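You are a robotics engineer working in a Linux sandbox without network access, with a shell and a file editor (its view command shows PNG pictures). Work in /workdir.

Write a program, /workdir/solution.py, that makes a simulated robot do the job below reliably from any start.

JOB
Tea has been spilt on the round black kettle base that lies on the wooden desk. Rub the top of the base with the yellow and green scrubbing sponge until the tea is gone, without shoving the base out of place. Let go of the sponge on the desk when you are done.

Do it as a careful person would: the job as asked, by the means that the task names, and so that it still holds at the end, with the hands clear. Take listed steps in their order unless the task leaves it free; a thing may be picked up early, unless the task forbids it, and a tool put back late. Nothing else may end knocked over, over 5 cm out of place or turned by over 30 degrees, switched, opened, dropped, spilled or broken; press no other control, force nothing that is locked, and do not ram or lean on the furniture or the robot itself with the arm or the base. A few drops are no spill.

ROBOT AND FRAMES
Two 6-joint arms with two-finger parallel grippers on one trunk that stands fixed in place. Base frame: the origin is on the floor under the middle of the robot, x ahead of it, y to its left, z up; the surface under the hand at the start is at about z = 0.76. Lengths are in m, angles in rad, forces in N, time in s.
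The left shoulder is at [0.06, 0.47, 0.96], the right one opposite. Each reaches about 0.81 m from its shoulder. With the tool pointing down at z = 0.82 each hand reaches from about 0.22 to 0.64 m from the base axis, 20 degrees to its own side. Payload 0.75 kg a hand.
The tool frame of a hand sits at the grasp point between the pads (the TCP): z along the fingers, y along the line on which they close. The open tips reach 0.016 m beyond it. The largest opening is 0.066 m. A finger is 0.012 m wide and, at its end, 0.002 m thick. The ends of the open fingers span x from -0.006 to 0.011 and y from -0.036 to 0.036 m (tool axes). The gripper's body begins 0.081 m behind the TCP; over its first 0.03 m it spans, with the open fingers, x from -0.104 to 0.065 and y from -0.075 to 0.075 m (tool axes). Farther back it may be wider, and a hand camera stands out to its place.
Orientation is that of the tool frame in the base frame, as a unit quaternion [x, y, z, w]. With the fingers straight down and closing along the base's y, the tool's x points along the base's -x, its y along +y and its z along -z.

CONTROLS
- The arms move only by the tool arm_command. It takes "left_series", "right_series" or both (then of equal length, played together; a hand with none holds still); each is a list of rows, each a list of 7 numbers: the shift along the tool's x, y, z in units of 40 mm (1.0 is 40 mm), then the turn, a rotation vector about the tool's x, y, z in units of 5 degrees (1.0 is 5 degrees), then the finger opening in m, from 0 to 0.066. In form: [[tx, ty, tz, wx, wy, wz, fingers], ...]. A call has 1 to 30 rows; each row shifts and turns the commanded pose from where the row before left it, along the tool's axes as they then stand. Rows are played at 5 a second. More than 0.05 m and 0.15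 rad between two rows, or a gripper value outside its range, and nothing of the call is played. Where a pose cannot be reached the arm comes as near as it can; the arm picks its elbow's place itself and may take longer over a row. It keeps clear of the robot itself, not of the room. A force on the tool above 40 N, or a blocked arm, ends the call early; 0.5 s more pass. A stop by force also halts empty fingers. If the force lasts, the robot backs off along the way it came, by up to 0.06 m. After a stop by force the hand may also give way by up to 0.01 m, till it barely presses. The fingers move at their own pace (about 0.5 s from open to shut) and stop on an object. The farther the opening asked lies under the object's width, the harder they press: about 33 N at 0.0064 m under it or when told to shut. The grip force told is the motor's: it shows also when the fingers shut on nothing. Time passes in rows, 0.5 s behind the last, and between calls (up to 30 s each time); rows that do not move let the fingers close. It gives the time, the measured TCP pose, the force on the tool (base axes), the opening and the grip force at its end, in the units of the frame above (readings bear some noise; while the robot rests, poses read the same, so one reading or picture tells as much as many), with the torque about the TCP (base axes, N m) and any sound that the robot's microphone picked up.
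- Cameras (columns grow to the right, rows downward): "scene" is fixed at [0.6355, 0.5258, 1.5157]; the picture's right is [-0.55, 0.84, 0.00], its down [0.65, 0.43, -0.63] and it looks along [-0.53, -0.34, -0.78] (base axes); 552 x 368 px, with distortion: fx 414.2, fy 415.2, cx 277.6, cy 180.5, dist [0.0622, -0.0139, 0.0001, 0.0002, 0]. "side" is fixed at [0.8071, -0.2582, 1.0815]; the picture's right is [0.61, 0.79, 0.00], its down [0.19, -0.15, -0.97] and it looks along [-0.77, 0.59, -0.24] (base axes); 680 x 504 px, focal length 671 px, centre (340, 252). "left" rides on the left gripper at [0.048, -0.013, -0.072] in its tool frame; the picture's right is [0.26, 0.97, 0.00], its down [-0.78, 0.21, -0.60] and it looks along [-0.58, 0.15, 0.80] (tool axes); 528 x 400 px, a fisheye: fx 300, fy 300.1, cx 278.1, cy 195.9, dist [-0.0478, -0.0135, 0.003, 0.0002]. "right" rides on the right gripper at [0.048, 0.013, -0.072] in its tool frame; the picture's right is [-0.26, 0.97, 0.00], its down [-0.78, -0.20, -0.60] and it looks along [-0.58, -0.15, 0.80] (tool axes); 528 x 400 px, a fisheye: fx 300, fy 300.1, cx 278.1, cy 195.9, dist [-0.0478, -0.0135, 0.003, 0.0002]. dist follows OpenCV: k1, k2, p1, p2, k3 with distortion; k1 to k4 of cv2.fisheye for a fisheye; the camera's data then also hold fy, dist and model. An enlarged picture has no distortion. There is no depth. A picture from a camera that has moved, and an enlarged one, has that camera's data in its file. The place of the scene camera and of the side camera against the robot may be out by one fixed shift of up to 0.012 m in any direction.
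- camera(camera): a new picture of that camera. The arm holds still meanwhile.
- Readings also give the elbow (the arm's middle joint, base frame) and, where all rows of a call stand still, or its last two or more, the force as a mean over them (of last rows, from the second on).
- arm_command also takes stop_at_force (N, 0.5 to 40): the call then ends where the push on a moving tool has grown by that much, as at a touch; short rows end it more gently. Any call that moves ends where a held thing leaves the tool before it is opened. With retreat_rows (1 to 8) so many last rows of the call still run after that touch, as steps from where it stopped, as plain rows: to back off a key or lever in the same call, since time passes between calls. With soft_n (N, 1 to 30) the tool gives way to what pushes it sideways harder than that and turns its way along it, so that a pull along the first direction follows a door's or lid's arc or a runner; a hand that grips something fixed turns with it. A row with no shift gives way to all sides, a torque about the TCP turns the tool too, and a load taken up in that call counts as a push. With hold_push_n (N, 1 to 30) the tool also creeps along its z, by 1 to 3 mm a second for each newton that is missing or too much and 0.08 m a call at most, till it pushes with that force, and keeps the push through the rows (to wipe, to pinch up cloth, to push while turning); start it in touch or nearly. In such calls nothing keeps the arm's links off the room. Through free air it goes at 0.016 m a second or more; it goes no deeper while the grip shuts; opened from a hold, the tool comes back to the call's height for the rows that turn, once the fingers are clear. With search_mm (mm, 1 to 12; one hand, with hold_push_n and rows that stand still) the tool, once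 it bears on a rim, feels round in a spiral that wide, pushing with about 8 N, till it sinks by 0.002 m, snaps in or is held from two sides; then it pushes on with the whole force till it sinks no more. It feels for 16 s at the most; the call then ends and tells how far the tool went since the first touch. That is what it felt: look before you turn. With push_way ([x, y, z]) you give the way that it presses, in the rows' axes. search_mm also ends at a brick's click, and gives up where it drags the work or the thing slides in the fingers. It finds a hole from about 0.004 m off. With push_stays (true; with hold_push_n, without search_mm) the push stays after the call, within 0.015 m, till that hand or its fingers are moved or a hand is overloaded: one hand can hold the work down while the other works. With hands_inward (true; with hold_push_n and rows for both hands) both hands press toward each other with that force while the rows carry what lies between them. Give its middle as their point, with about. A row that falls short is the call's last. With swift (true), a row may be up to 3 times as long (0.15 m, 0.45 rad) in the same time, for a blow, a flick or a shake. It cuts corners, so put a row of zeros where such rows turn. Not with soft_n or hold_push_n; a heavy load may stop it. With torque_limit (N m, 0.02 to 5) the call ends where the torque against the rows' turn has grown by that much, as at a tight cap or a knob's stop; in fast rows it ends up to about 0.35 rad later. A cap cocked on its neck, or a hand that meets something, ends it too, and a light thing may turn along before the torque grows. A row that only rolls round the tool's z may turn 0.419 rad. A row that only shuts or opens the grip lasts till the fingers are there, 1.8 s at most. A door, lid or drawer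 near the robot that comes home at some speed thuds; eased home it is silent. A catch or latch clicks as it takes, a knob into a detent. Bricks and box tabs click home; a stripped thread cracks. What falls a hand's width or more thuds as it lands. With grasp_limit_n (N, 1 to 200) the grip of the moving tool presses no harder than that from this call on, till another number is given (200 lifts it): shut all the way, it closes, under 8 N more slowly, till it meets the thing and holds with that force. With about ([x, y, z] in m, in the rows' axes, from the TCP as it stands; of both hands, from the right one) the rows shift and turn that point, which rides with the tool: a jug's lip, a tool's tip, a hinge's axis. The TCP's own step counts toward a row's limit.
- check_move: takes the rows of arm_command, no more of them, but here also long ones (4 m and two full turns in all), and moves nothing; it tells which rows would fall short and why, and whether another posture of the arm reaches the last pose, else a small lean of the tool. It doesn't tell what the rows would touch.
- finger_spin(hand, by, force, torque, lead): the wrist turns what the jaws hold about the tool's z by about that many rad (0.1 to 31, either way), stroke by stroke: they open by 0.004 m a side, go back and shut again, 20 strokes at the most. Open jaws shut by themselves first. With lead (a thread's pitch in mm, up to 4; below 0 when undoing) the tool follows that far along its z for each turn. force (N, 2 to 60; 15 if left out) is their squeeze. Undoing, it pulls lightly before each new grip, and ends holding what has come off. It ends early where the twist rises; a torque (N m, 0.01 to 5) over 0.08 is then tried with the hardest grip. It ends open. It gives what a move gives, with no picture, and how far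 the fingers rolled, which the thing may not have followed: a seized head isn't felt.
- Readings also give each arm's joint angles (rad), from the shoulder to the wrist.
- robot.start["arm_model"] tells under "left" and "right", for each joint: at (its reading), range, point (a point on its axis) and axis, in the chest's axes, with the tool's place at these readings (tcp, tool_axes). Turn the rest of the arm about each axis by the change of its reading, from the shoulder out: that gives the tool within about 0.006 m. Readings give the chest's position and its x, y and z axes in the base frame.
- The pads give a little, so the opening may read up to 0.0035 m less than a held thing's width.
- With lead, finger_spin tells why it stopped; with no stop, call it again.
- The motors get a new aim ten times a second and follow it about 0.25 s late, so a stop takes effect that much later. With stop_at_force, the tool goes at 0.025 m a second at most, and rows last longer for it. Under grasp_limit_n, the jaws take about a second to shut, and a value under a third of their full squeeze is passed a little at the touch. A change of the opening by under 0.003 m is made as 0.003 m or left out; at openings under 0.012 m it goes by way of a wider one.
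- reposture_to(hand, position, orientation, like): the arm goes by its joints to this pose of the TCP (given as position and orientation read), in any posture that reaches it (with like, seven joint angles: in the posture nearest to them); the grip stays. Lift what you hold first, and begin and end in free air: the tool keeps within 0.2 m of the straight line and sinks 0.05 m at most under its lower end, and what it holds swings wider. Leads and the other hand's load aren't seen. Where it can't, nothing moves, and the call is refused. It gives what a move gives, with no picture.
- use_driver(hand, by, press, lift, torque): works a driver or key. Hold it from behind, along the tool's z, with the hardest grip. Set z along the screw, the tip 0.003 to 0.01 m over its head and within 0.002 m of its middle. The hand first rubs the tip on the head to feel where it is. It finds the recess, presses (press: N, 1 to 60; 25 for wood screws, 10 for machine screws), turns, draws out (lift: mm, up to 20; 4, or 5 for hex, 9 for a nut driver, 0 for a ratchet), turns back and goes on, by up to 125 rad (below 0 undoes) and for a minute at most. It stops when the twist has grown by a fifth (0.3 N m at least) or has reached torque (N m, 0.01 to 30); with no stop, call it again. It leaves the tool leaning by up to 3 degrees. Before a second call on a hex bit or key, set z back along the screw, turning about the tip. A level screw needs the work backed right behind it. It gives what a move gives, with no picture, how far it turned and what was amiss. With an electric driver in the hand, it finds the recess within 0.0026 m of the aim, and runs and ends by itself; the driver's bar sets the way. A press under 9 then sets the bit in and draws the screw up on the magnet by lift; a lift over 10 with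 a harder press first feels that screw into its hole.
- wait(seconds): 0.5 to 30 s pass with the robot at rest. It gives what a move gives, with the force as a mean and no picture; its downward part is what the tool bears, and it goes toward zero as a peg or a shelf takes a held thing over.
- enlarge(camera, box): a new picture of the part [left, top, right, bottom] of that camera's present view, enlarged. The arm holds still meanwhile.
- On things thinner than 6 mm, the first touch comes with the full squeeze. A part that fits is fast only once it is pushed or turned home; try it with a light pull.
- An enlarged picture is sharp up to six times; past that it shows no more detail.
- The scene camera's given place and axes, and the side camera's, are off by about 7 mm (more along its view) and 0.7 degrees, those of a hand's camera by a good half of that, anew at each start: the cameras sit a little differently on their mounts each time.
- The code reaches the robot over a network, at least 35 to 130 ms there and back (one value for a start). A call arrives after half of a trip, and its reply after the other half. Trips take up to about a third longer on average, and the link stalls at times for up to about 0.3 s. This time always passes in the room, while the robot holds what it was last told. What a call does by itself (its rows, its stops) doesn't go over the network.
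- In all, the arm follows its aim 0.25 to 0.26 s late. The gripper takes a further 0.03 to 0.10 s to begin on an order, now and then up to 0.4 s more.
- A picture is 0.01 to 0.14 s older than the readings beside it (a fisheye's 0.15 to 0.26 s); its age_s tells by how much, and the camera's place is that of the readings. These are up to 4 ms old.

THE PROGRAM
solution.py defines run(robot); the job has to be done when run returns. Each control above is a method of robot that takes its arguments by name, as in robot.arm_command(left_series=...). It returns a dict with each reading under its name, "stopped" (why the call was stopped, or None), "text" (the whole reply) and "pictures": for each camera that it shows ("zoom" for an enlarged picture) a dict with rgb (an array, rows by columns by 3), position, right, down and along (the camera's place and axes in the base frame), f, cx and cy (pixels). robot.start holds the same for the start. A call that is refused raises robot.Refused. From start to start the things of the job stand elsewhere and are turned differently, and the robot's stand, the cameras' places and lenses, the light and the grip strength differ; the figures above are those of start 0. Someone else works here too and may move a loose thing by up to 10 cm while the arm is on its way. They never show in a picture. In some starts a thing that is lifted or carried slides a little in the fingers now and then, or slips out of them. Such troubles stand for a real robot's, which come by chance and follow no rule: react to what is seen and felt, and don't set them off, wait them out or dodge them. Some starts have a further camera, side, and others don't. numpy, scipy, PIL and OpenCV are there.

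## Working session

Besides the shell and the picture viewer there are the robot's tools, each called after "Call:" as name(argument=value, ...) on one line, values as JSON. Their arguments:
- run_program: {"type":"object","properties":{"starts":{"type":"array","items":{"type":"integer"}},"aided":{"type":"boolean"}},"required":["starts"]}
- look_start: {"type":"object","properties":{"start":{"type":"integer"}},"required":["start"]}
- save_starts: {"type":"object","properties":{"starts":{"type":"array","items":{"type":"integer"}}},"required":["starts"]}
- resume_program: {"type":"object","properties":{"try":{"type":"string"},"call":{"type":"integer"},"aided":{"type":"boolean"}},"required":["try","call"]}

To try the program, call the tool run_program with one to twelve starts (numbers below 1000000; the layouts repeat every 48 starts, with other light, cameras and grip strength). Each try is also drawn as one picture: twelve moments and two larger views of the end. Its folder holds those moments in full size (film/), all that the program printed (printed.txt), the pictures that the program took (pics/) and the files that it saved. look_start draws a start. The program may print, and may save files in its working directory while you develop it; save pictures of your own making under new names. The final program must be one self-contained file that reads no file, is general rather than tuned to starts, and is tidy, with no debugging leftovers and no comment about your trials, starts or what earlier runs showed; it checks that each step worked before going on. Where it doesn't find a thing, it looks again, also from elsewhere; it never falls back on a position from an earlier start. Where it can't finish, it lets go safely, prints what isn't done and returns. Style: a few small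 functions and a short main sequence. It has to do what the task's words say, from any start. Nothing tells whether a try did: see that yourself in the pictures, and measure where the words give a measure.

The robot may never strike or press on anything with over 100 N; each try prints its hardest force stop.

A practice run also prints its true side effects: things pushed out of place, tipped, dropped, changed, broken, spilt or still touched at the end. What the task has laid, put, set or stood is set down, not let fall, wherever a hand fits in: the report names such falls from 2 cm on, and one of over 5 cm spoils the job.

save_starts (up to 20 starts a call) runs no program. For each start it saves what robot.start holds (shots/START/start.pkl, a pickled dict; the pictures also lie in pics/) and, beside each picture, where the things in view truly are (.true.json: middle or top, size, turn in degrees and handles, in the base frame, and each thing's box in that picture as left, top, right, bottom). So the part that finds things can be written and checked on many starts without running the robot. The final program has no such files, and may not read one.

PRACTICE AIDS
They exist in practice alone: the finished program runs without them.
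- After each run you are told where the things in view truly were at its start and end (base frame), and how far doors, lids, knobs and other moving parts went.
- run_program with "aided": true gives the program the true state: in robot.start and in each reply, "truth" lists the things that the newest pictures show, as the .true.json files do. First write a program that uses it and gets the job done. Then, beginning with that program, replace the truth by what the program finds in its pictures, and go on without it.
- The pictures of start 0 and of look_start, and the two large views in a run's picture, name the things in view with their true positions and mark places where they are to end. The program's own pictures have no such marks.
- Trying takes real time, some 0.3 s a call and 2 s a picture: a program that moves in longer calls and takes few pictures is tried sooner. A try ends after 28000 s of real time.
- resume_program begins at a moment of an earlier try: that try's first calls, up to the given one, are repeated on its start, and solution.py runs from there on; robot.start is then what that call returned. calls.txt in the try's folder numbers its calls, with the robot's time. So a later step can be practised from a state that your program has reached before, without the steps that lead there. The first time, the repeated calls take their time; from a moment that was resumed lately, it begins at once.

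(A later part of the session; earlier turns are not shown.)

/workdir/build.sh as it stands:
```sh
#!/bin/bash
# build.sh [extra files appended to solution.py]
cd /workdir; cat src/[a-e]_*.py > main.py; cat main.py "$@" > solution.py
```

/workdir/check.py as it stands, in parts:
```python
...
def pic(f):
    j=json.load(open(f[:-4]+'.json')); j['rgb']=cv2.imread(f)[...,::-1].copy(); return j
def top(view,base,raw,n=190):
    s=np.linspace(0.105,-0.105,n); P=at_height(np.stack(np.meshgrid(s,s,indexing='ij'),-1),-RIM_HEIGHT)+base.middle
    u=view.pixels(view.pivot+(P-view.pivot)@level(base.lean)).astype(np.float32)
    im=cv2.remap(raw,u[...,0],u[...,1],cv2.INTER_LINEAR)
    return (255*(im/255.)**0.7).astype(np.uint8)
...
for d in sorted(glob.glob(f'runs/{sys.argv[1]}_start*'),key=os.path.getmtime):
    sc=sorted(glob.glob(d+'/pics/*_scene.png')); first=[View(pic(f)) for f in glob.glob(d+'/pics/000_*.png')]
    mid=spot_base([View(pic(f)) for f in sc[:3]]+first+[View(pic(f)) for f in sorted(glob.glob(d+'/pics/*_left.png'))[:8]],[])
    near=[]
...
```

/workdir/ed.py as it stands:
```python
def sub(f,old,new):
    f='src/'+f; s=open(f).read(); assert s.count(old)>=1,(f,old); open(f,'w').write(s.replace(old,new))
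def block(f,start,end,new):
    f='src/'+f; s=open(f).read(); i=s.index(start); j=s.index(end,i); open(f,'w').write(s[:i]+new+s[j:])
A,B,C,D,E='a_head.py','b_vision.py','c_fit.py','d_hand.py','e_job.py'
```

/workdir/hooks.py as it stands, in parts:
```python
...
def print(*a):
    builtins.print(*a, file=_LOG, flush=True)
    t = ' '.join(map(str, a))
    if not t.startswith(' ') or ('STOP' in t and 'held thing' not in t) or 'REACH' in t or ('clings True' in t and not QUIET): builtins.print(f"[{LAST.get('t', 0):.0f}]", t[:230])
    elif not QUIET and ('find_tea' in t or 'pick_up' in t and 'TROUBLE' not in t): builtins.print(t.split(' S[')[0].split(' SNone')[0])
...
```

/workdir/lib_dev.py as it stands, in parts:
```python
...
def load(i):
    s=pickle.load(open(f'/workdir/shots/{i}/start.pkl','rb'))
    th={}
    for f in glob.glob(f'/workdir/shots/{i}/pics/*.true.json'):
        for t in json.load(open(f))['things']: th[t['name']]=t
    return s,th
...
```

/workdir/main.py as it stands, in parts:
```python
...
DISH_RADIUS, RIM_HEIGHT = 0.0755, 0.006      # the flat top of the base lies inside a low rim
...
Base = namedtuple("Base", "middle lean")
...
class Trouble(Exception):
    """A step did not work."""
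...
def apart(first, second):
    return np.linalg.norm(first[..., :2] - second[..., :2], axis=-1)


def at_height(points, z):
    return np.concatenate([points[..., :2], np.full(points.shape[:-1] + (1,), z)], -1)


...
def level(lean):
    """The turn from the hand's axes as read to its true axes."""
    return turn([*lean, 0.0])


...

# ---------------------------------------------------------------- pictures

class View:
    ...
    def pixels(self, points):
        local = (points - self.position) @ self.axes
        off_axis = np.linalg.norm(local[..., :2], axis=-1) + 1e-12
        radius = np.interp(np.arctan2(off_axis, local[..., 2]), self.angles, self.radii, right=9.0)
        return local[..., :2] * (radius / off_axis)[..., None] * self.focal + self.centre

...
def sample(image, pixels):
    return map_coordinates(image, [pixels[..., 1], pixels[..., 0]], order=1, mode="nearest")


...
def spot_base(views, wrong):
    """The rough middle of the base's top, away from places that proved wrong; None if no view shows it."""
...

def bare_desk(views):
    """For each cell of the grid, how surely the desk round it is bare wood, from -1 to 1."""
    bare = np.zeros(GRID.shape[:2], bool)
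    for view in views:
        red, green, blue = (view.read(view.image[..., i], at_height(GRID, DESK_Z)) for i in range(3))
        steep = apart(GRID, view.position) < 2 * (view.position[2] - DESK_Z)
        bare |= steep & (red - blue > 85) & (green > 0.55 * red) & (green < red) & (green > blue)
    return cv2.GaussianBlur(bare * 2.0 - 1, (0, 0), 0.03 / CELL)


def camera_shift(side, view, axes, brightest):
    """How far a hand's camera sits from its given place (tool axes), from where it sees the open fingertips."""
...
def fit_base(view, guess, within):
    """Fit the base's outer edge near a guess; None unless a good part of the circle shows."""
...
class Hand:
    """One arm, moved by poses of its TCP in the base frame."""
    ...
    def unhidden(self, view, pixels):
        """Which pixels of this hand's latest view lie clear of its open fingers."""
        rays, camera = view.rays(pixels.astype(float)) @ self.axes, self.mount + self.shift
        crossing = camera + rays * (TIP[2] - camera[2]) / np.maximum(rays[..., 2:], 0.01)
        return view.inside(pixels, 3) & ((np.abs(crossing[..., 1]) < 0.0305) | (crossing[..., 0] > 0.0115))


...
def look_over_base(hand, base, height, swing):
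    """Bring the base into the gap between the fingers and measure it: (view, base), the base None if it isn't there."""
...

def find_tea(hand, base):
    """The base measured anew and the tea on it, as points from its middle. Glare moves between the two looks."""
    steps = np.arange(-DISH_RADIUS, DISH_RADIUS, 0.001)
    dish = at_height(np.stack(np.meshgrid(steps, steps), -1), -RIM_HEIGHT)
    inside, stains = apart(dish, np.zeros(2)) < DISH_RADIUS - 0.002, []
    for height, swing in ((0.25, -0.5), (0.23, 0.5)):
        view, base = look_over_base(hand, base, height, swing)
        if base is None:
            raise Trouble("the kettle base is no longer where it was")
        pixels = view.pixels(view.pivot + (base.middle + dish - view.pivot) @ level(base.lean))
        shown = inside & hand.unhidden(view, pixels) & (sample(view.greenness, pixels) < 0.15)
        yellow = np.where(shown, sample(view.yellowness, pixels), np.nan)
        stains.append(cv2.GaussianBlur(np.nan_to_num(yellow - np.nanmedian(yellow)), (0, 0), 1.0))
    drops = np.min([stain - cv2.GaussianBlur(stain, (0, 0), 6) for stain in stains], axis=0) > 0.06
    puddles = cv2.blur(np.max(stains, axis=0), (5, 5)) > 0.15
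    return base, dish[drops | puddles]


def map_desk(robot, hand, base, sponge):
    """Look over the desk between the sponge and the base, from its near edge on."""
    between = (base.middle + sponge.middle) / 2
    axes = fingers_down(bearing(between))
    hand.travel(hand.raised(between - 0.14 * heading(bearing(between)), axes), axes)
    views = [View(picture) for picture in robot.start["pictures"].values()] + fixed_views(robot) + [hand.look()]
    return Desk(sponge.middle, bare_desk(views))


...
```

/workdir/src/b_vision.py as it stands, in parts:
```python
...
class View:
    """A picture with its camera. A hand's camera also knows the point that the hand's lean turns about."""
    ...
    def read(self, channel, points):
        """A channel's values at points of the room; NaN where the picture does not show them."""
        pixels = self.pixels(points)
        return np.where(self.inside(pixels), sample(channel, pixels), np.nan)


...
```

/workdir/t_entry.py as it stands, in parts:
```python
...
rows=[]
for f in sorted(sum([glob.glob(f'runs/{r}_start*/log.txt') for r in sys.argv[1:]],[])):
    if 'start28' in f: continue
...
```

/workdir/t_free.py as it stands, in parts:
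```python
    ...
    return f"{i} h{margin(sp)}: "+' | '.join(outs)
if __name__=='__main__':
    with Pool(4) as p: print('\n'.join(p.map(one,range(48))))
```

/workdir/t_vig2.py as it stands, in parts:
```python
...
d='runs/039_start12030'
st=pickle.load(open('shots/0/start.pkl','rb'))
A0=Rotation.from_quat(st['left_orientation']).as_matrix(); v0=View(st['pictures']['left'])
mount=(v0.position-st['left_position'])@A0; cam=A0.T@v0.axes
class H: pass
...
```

View /workdir/my/a.png

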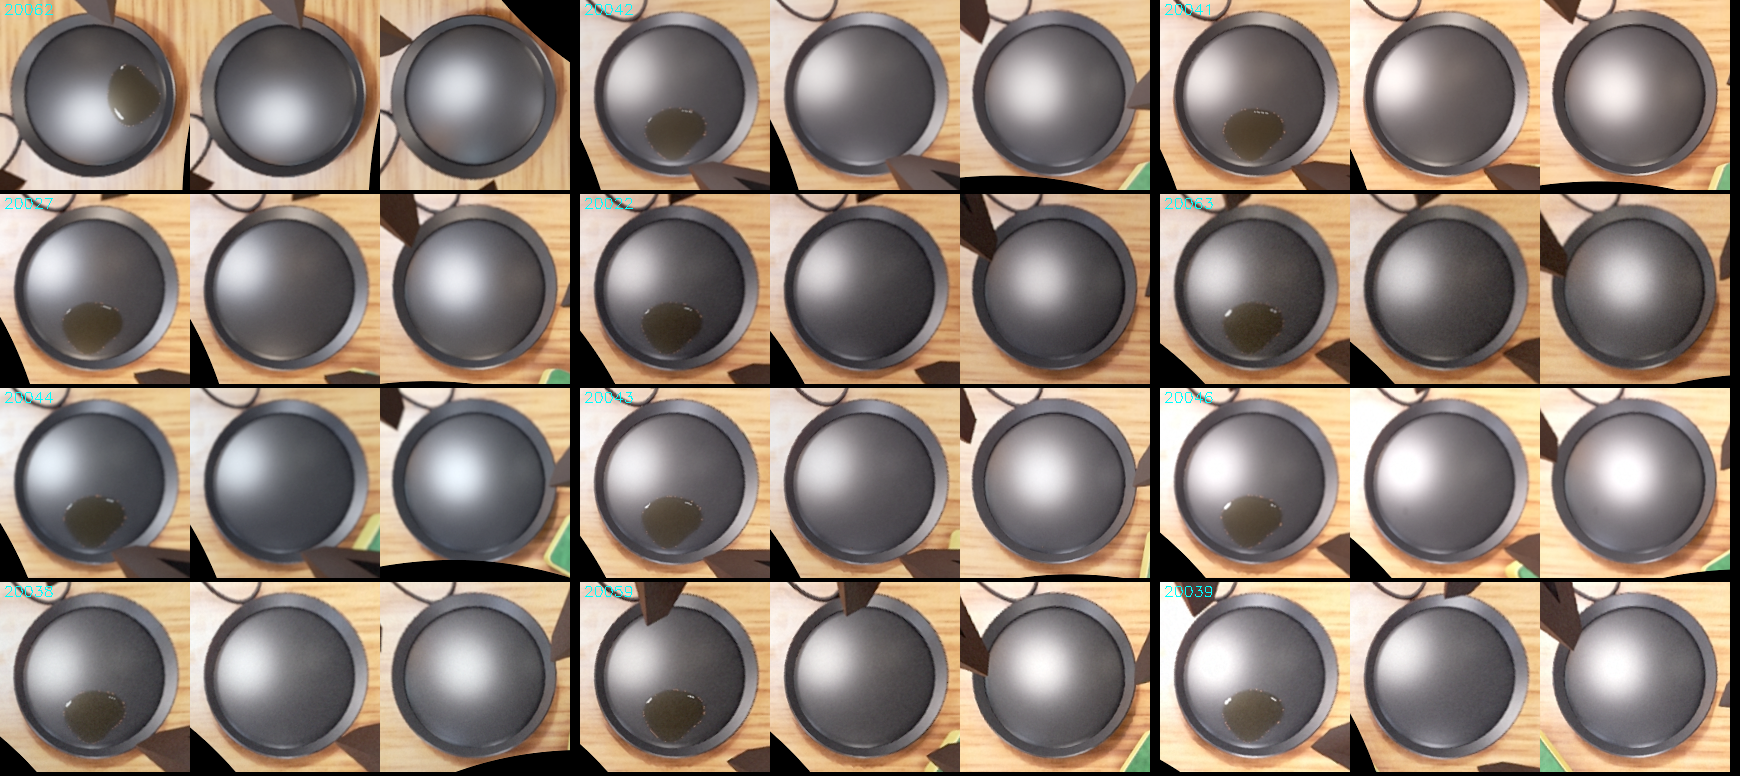

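```bash
cd /workdir && cat > check2.py <<'EOF'
import sys; sys.argv=[sys.argv[0]]+sys.argv[1:]
src=open('check.py').read().split("tiles=[]")[0]; exec(src)
d=sys.argv[1]; mid=np.array([float(sys.argv[2]),float(sys.argv[3]),0.783]); row=[];row2=[]
for n in sys.argv[4:]:
    f=f'{d}/pics/{n}_left.png'; v=View(pic(f)); b=fit_base(v,Base(mid,np.zeros(2)),0.13)
    im=top(v,b,cv2.imread(f),500); row.append(im)
    y=np.log((im[...,1]+10.)/(im[...,0]+10.)); y=cv2.GaussianBlur(y,(0,0),2.4); y=y-cv2.GaussianBlur(y,(0,0),14)
    g=im[...,1].astype(np.float32); g=np.log(cv2.GaussianBlur(g,(0,0),2.4)/cv2.GaussianBlur(g,(0,0),14))
    row2.append(np.dstack([np.clip(128+g*1200,0,255).astype(np.uint8)]*3))
cv2.imwrite('my/a.png',np.vstack([np.hstack(row),np.hstack(row2)]))
EOF
python3 check2.py runs/043_start20046 0.54 0.17 014 136 139
```

```text
/workdir/check2.py:8: RuntimeWarning: invalid value encountered in divide
  g=im[...,1].astype(np.float32); g=np.log(cv2.GaussianBlur(g,(0,0),2.4)/cv2.GaussianBlur(g,(0,0),14))
/workdir/check2.py:8: RuntimeWarning: divide by zero encountered in log
  g=im[...,1].astype(np.float32); g=np.log(cv2.GaussianBlur(g,(0,0),2.4)/cv2.GaussianBlur(g,(0,0),14))
/workdir/check2.py:9: RuntimeWarning: invalid value encountered in cast
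  row2.append(np.dstack([np.clip(128+g*1200,0,255).astype(np.uint8)]*3))
```

View /workdir/my/a.png

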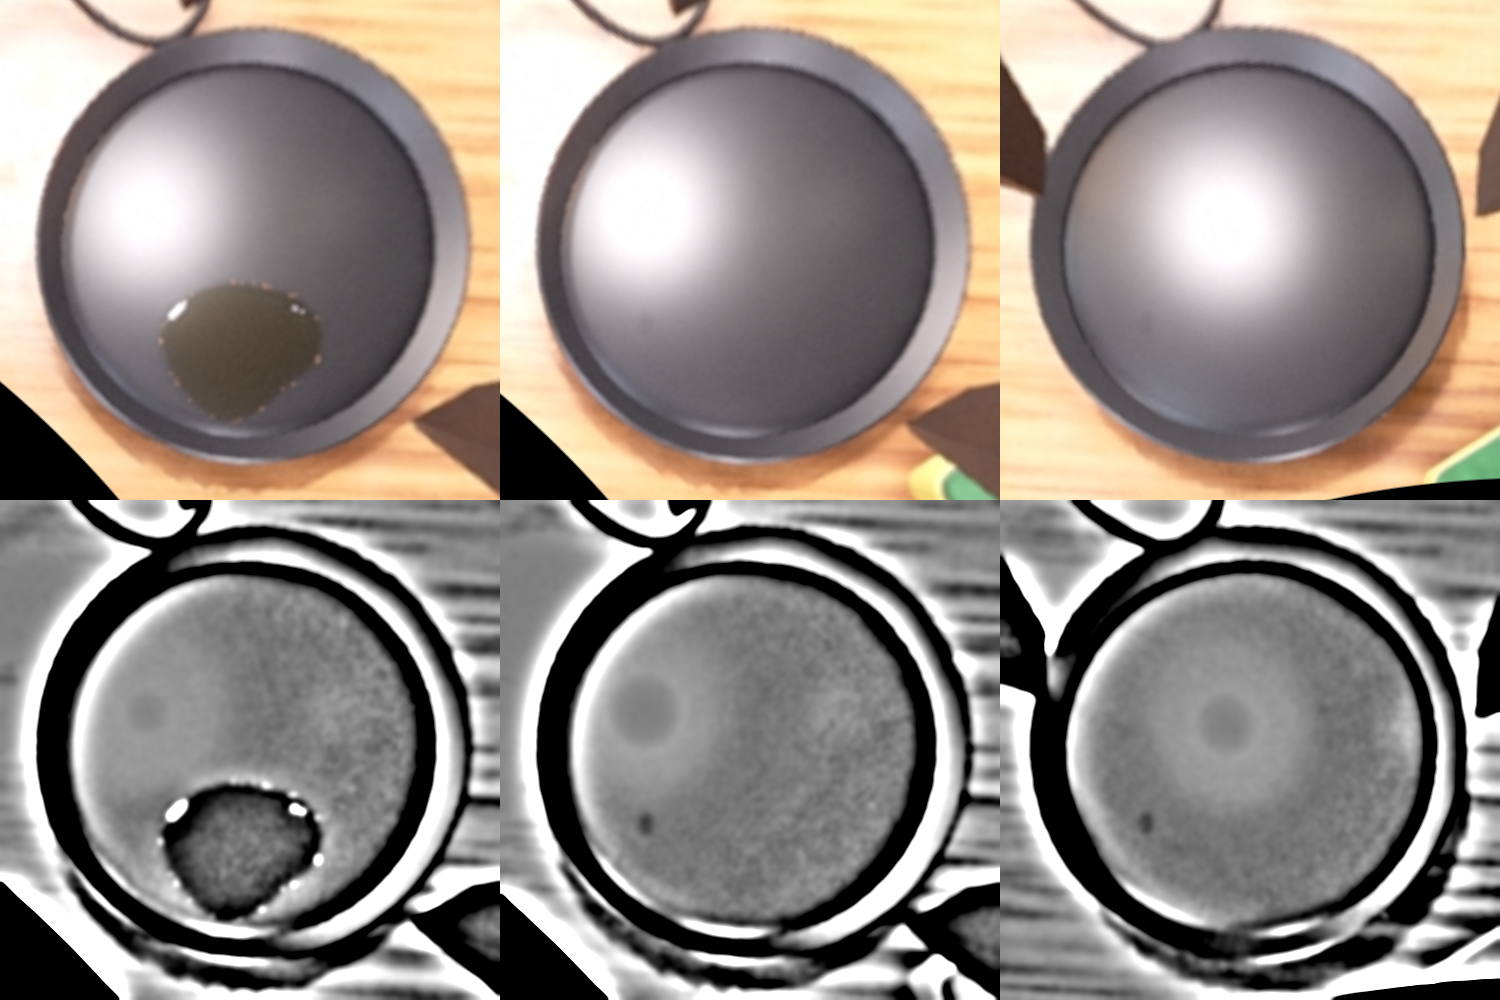

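```bash
cd /workdir && cat > t_film.py <<'EOF'
import sys
src=open('check.py').read().split("tiles=[]")[0]; exec(src)
from multiprocessing import Pool
import pickle
steps = np.arange(-DISH_RADIUS, DISH_RADIUS, 0.001)
dish = at_height(np.stack(np.meshgrid(steps, steps), -1), -RIM_HEIGHT)
st=pickle.load(open('shots/0/start.pkl','rb'))
A0=Rotation.from_quat(st['left_orientation']).as_matrix(); v0=View(st['pictures']['left'])
mount=(v0.position-st['left_position'])@A0; cam=A0.T@v0.axes
class H: pass
def one(d):
  try:
    sc=sorted(glob.glob(d+'/pics/*_scene.png')); first=[View(pic(f)) for f in glob.glob(d+'/pics/000_*.png')]
    L=sorted(glob.glob(d+'/pics/*_left.png'))
    mid=spot_base([View(pic(f)) for f in sc[:3]]+first+[View(pic(f)) for f in L[:8]],[])
    near=[]; bright=0
    for f in L[1:7]+L[-8:]:
        v=View(pic(f))
        if v.position[2]>0.95: bright=np.maximum(bright,v.brightness)
        if 0.99<v.position[2]<1.05 and np.linalg.norm(v.pixels(mid)-v.centre)<120: near.append(v)
    out=[]
    for v in near[-3:-1]+near[1:3]:
        h=H(); h.mount=mount; h.axes=v.axes@cam.T; v.pivot=v.position-h.axes@mount
        h.shift=camera_shift('left',v,h.axes,bright); v.position=v.position+h.axes@h.shift
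        b=fit_base(v,Base(mid,np.zeros(2)),0.13)
        px=v.pixels(v.pivot+(b.middle+dish-v.pivot)@level(b.lean))
        out.append(dict(rgb=np.stack([sample(v.image[...,i],px) for i in range(3)],-1),shown=Hand.unhidden(h,v,px)&(sample(v.greenness,px)<0.15)))
    return d,out
  except Exception as e: print(d,repr(e)); return None
if __name__=='__main__':
    ds=[d for r in sys.argv[1:] for d in sorted(glob.glob(f'runs/{r}_start*'))]
    with Pool(4) as p: R=[r for r in p.map(one,ds) if r]
    pickle.dump(R,open('my/film.pkl','wb')); print(len(R))
EOF
python3 t_film.py 038 039 040 041 042 043
cat > t_film2.py <<'EOF'
from main import *
import pickle
R=pickle.load(open('my/film.pkl','rb'))
steps = np.arange(-DISH_RADIUS, DISH_RADIUS, 0.001); rad=np.hypot(*np.meshgrid(steps,steps))
tiles=[]
for d,out in R:
    ds=[]
    for o in out[:2]:
        b=np.log(o['rgb'].max(2)+10); b=cv2.GaussianBlur(b,(0,0),1.5)
        # darker than both neighbours in every direction
        dark=np.min([np.minimum(np.roll(b,s,(0,1)),np.roll(b,(-s[0],-s[1]),(0,1)))*0+ (np.roll(b,s,(0,1))+np.roll(b,(-s[0],-s[1]),(0,1)))/2-b for s in ((7,0),(0,7),(5,5),(5,-5))],0)
        ds.append(np.where(o['shown']&(rad<DISH_RADIUS-0.004),dark,0))
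    m=np.min(ds,0); i=np.unravel_index(m.argmax(),m.shape)
    print(d[5:],round(m.max(),4),(m>0.015).sum(),round(rad[i]*1000),end=' | ')
    t=np.dstack([np.clip(60+m*6000,0,255).astype(np.uint8)]*3).copy(); cv2.putText(t,d[5:8]+d[13:],(2,11),0,0.4,(255,255,0),1); tiles.append(t)
while len(tiles)%10: tiles.append(tiles[0]*0)
cv2.imwrite('my/a.png',np.vstack([np.hstack(tiles[i:i+10]) for i in range(0,len(tiles),10)]))
EOF
python3 t_film2.py
```

```text
39
038_start1036 0.0132 0 56 | 038_start2034 0.0058 0 64 | 038_start3039 0.0078 0 59 | 038_start4054 0.0102 0 62 | 038_start5086 0.012 0 58 | 038_start6093 0.0084 0 52 | 038_start7103 0.0165 1 57 | 038_start8107 0.016 1 45 | 039_start12000 0.0133 0 42 | 039_start12003 0.0142 0 60 | 039_start12011 0.0157 1 54 | 039_start12013 0.0064 0 34 | 039_start12023 0.0069 0 55 | 039_start12025 0.0153 1 59 | 039_start12026 0.0113 0 51 | 039_start12027 0.0097 0 52 | 039_start12030 0.0874 394 48 | 039_start12037 0.0096 0 47 | 040_start13027 0.0134 0 60 | 040_start13030 0.0211 4 55 | 040_start13036 0.0129 0 59 | 041_start1 0.0174 1 61 | 041_start19 0.0313 43 58 | 041_start2 0.0176 1 59 | 041_start9 0.0078 0 62 | 042_start19 0.0162 1 57 | 042_start2 0.0094 0 55 | 043_start20022 0.018 3 62 | 043_start20027 0.0074 0 49 | 043_start20038 0.0168 5 56 | 043_start20039 0.0168 4 46 | 043_start20041 0.0065 0 43 | 043_start20042 0.0077 0 51 | 043_start20043 0.0107 0 51 | 043_start20044 0.0108 0 42 | 043_start20046 0.0431 37 54 | 043_start20059 0.0336 6 71 | 043_start20062 0.0074 0 57 | 043_start20063 0.0199 7 48 | 
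```

View /workdir/my/a.png

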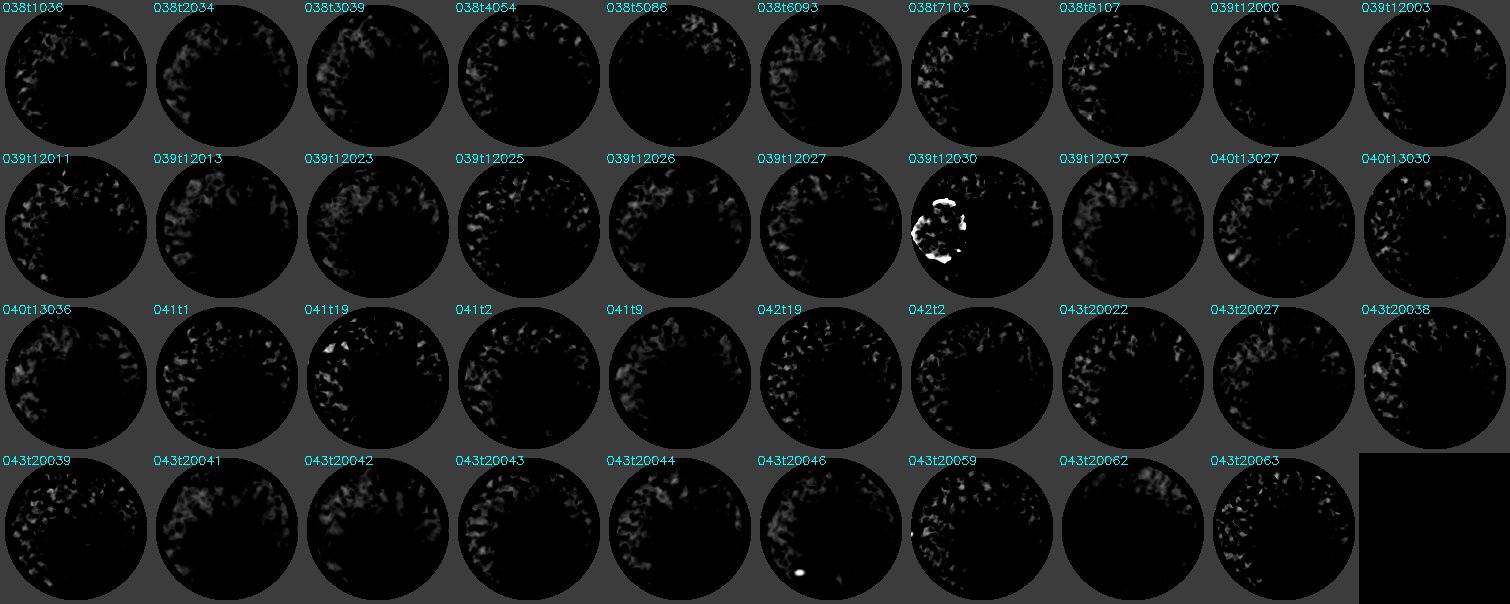

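```bash
cd /workdir && python3 - <<'EOF'
from ed import *
sub(B,'''def bare_desk(views):''','''def dark_spots(brightness):
    """By how much each point of a smooth surface is darker than those on either side of it, whichever way."""
    shade, ways = cv2.GaussianBlur(np.log(brightness + 10), (0, 0), 2.0), np.array([[7, 0], [0, 7], [5, 5], [5, -5]])
    return np.min([np.roll(shade, way, (0, 1)) + np.roll(shade, -way, (0, 1)) for way in ways], axis=0) / 2 - shade


def bare_desk(views):''')
block(E,"def find_tea(","def map_desk(",'''def find_tea(hand, base):
    """The base measured anew and the tea on it, as points from its middle. Glare moves between the two looks."""
    steps = np.arange(-DISH_RADIUS, DISH_RADIUS, 0.001)
    dish = at_height(np.stack(np.meshgrid(steps, steps), -1), -RIM_HEIGHT)
    to_rim, stains, spots = DISH_RADIUS - apart(dish, np.zeros(2)), [], []
    for height, swing in ((0.25, -0.5), (0.23, 0.5)):
        view, base = look_over_base(hand, base, height, swing)
        if base is None:
            raise Trouble("the kettle base is no longer where it was")
        pixels = view.pixels(view.pivot + (base.middle + dish - view.pivot) @ level(base.lean))
        shown = (to_rim > 0.002) & hand.unhidden(view, pixels) & (sample(view.greenness, pixels) < 0.15)
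        yellow = np.where(shown, sample(view.yellowness, pixels), np.nan)
        stains.append(cv2.GaussianBlur(np.nan_to_num(yellow - np.nanmedian(yellow)), (0, 0), 1.0))
        spots.append(dark_spots(sample(view.brightness, pixels)) * (shown & (to_rim > 0.008)))
    puddles = cv2.blur(np.max(stains, axis=0), (5, 5)) > 0.15
    drops = np.min([stain - cv2.GaussianBlur(stain, (0, 0), 6) for stain in stains], axis=0) > 0.06
    smears = np.min(spots, axis=0) > 0.022
    return base, dish[puddles | drops | smears]


''')
EOF
./build.sh; python3 - <<'EOF'
from main import *
import pickle
R=pickle.load(open('my/film.pkl','rb'))
steps = np.arange(-DISH_RADIUS, DISH_RADIUS, 0.001); rad=np.hypot(*np.meshgrid(steps,steps))
a=[]
for d,out in R:
    m=np.min([dark_spots(o['rgb'].max(2))*(o['shown']&(rad<DISH_RADIUS-0.008)) for o in out[:2]],0)
    m0=np.min([dark_spots(o['rgb'].max(2))*(o['shown']&(rad<DISH_RADIUS-0.008)) for o in out[2:]],0)>0.022
    yy,xx=np.nonzero(m0)
    a.append((round(float(m.max()),4),int((m>0.022).sum()),d[5:],len(xx),len(xx) and (xx.min(),xx.max(),yy.min(),yy.max())))
for r in sorted(a)[::-1][:8]: print(r)
print([r[4] for r in a if r[3] and r[4][1]>62])
EOF
awk 'length>120 {print FILENAME": "FNR": "length}' src/*.py
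```

```text
(0.0833, 276, '039_start12030', 273, (np.int64(9), np.int64(59), np.int64(47), np.int64(111)))
(0.0341, 16, '043_start20046', 235, (np.int64(9), np.int64(58), np.int64(47), np.int64(110)))
(0.0264, 4, '041_start19', 249, (np.int64(9), np.int64(59), np.int64(47), np.int64(109)))
(0.0145, 0, '043_start20063', 269, (np.int64(9), np.int64(58), np.int64(47), np.int64(108)))
(0.0143, 0, '038_start7103', 310, (np.int64(9), np.int64(59), np.int64(46), np.int64(109)))
(0.0142, 0, '043_start20039', 295, (np.int64(9), np.int64(59), np.int64(47), np.int64(109)))
(0.0137, 0, '043_start20059', 228, (np.int64(9), np.int64(58), np.int64(46), np.int64(108)))
(0.0134, 0, '040_start13030', 248, (np.int64(9), np.int64(59), np.int64(45), np.int64(107)))
[(np.int64(44), np.int64(106), np.int64(9), np.int64(56)), (np.int64(43), np.int64(107), np.int64(9), np.int64(60))]
```

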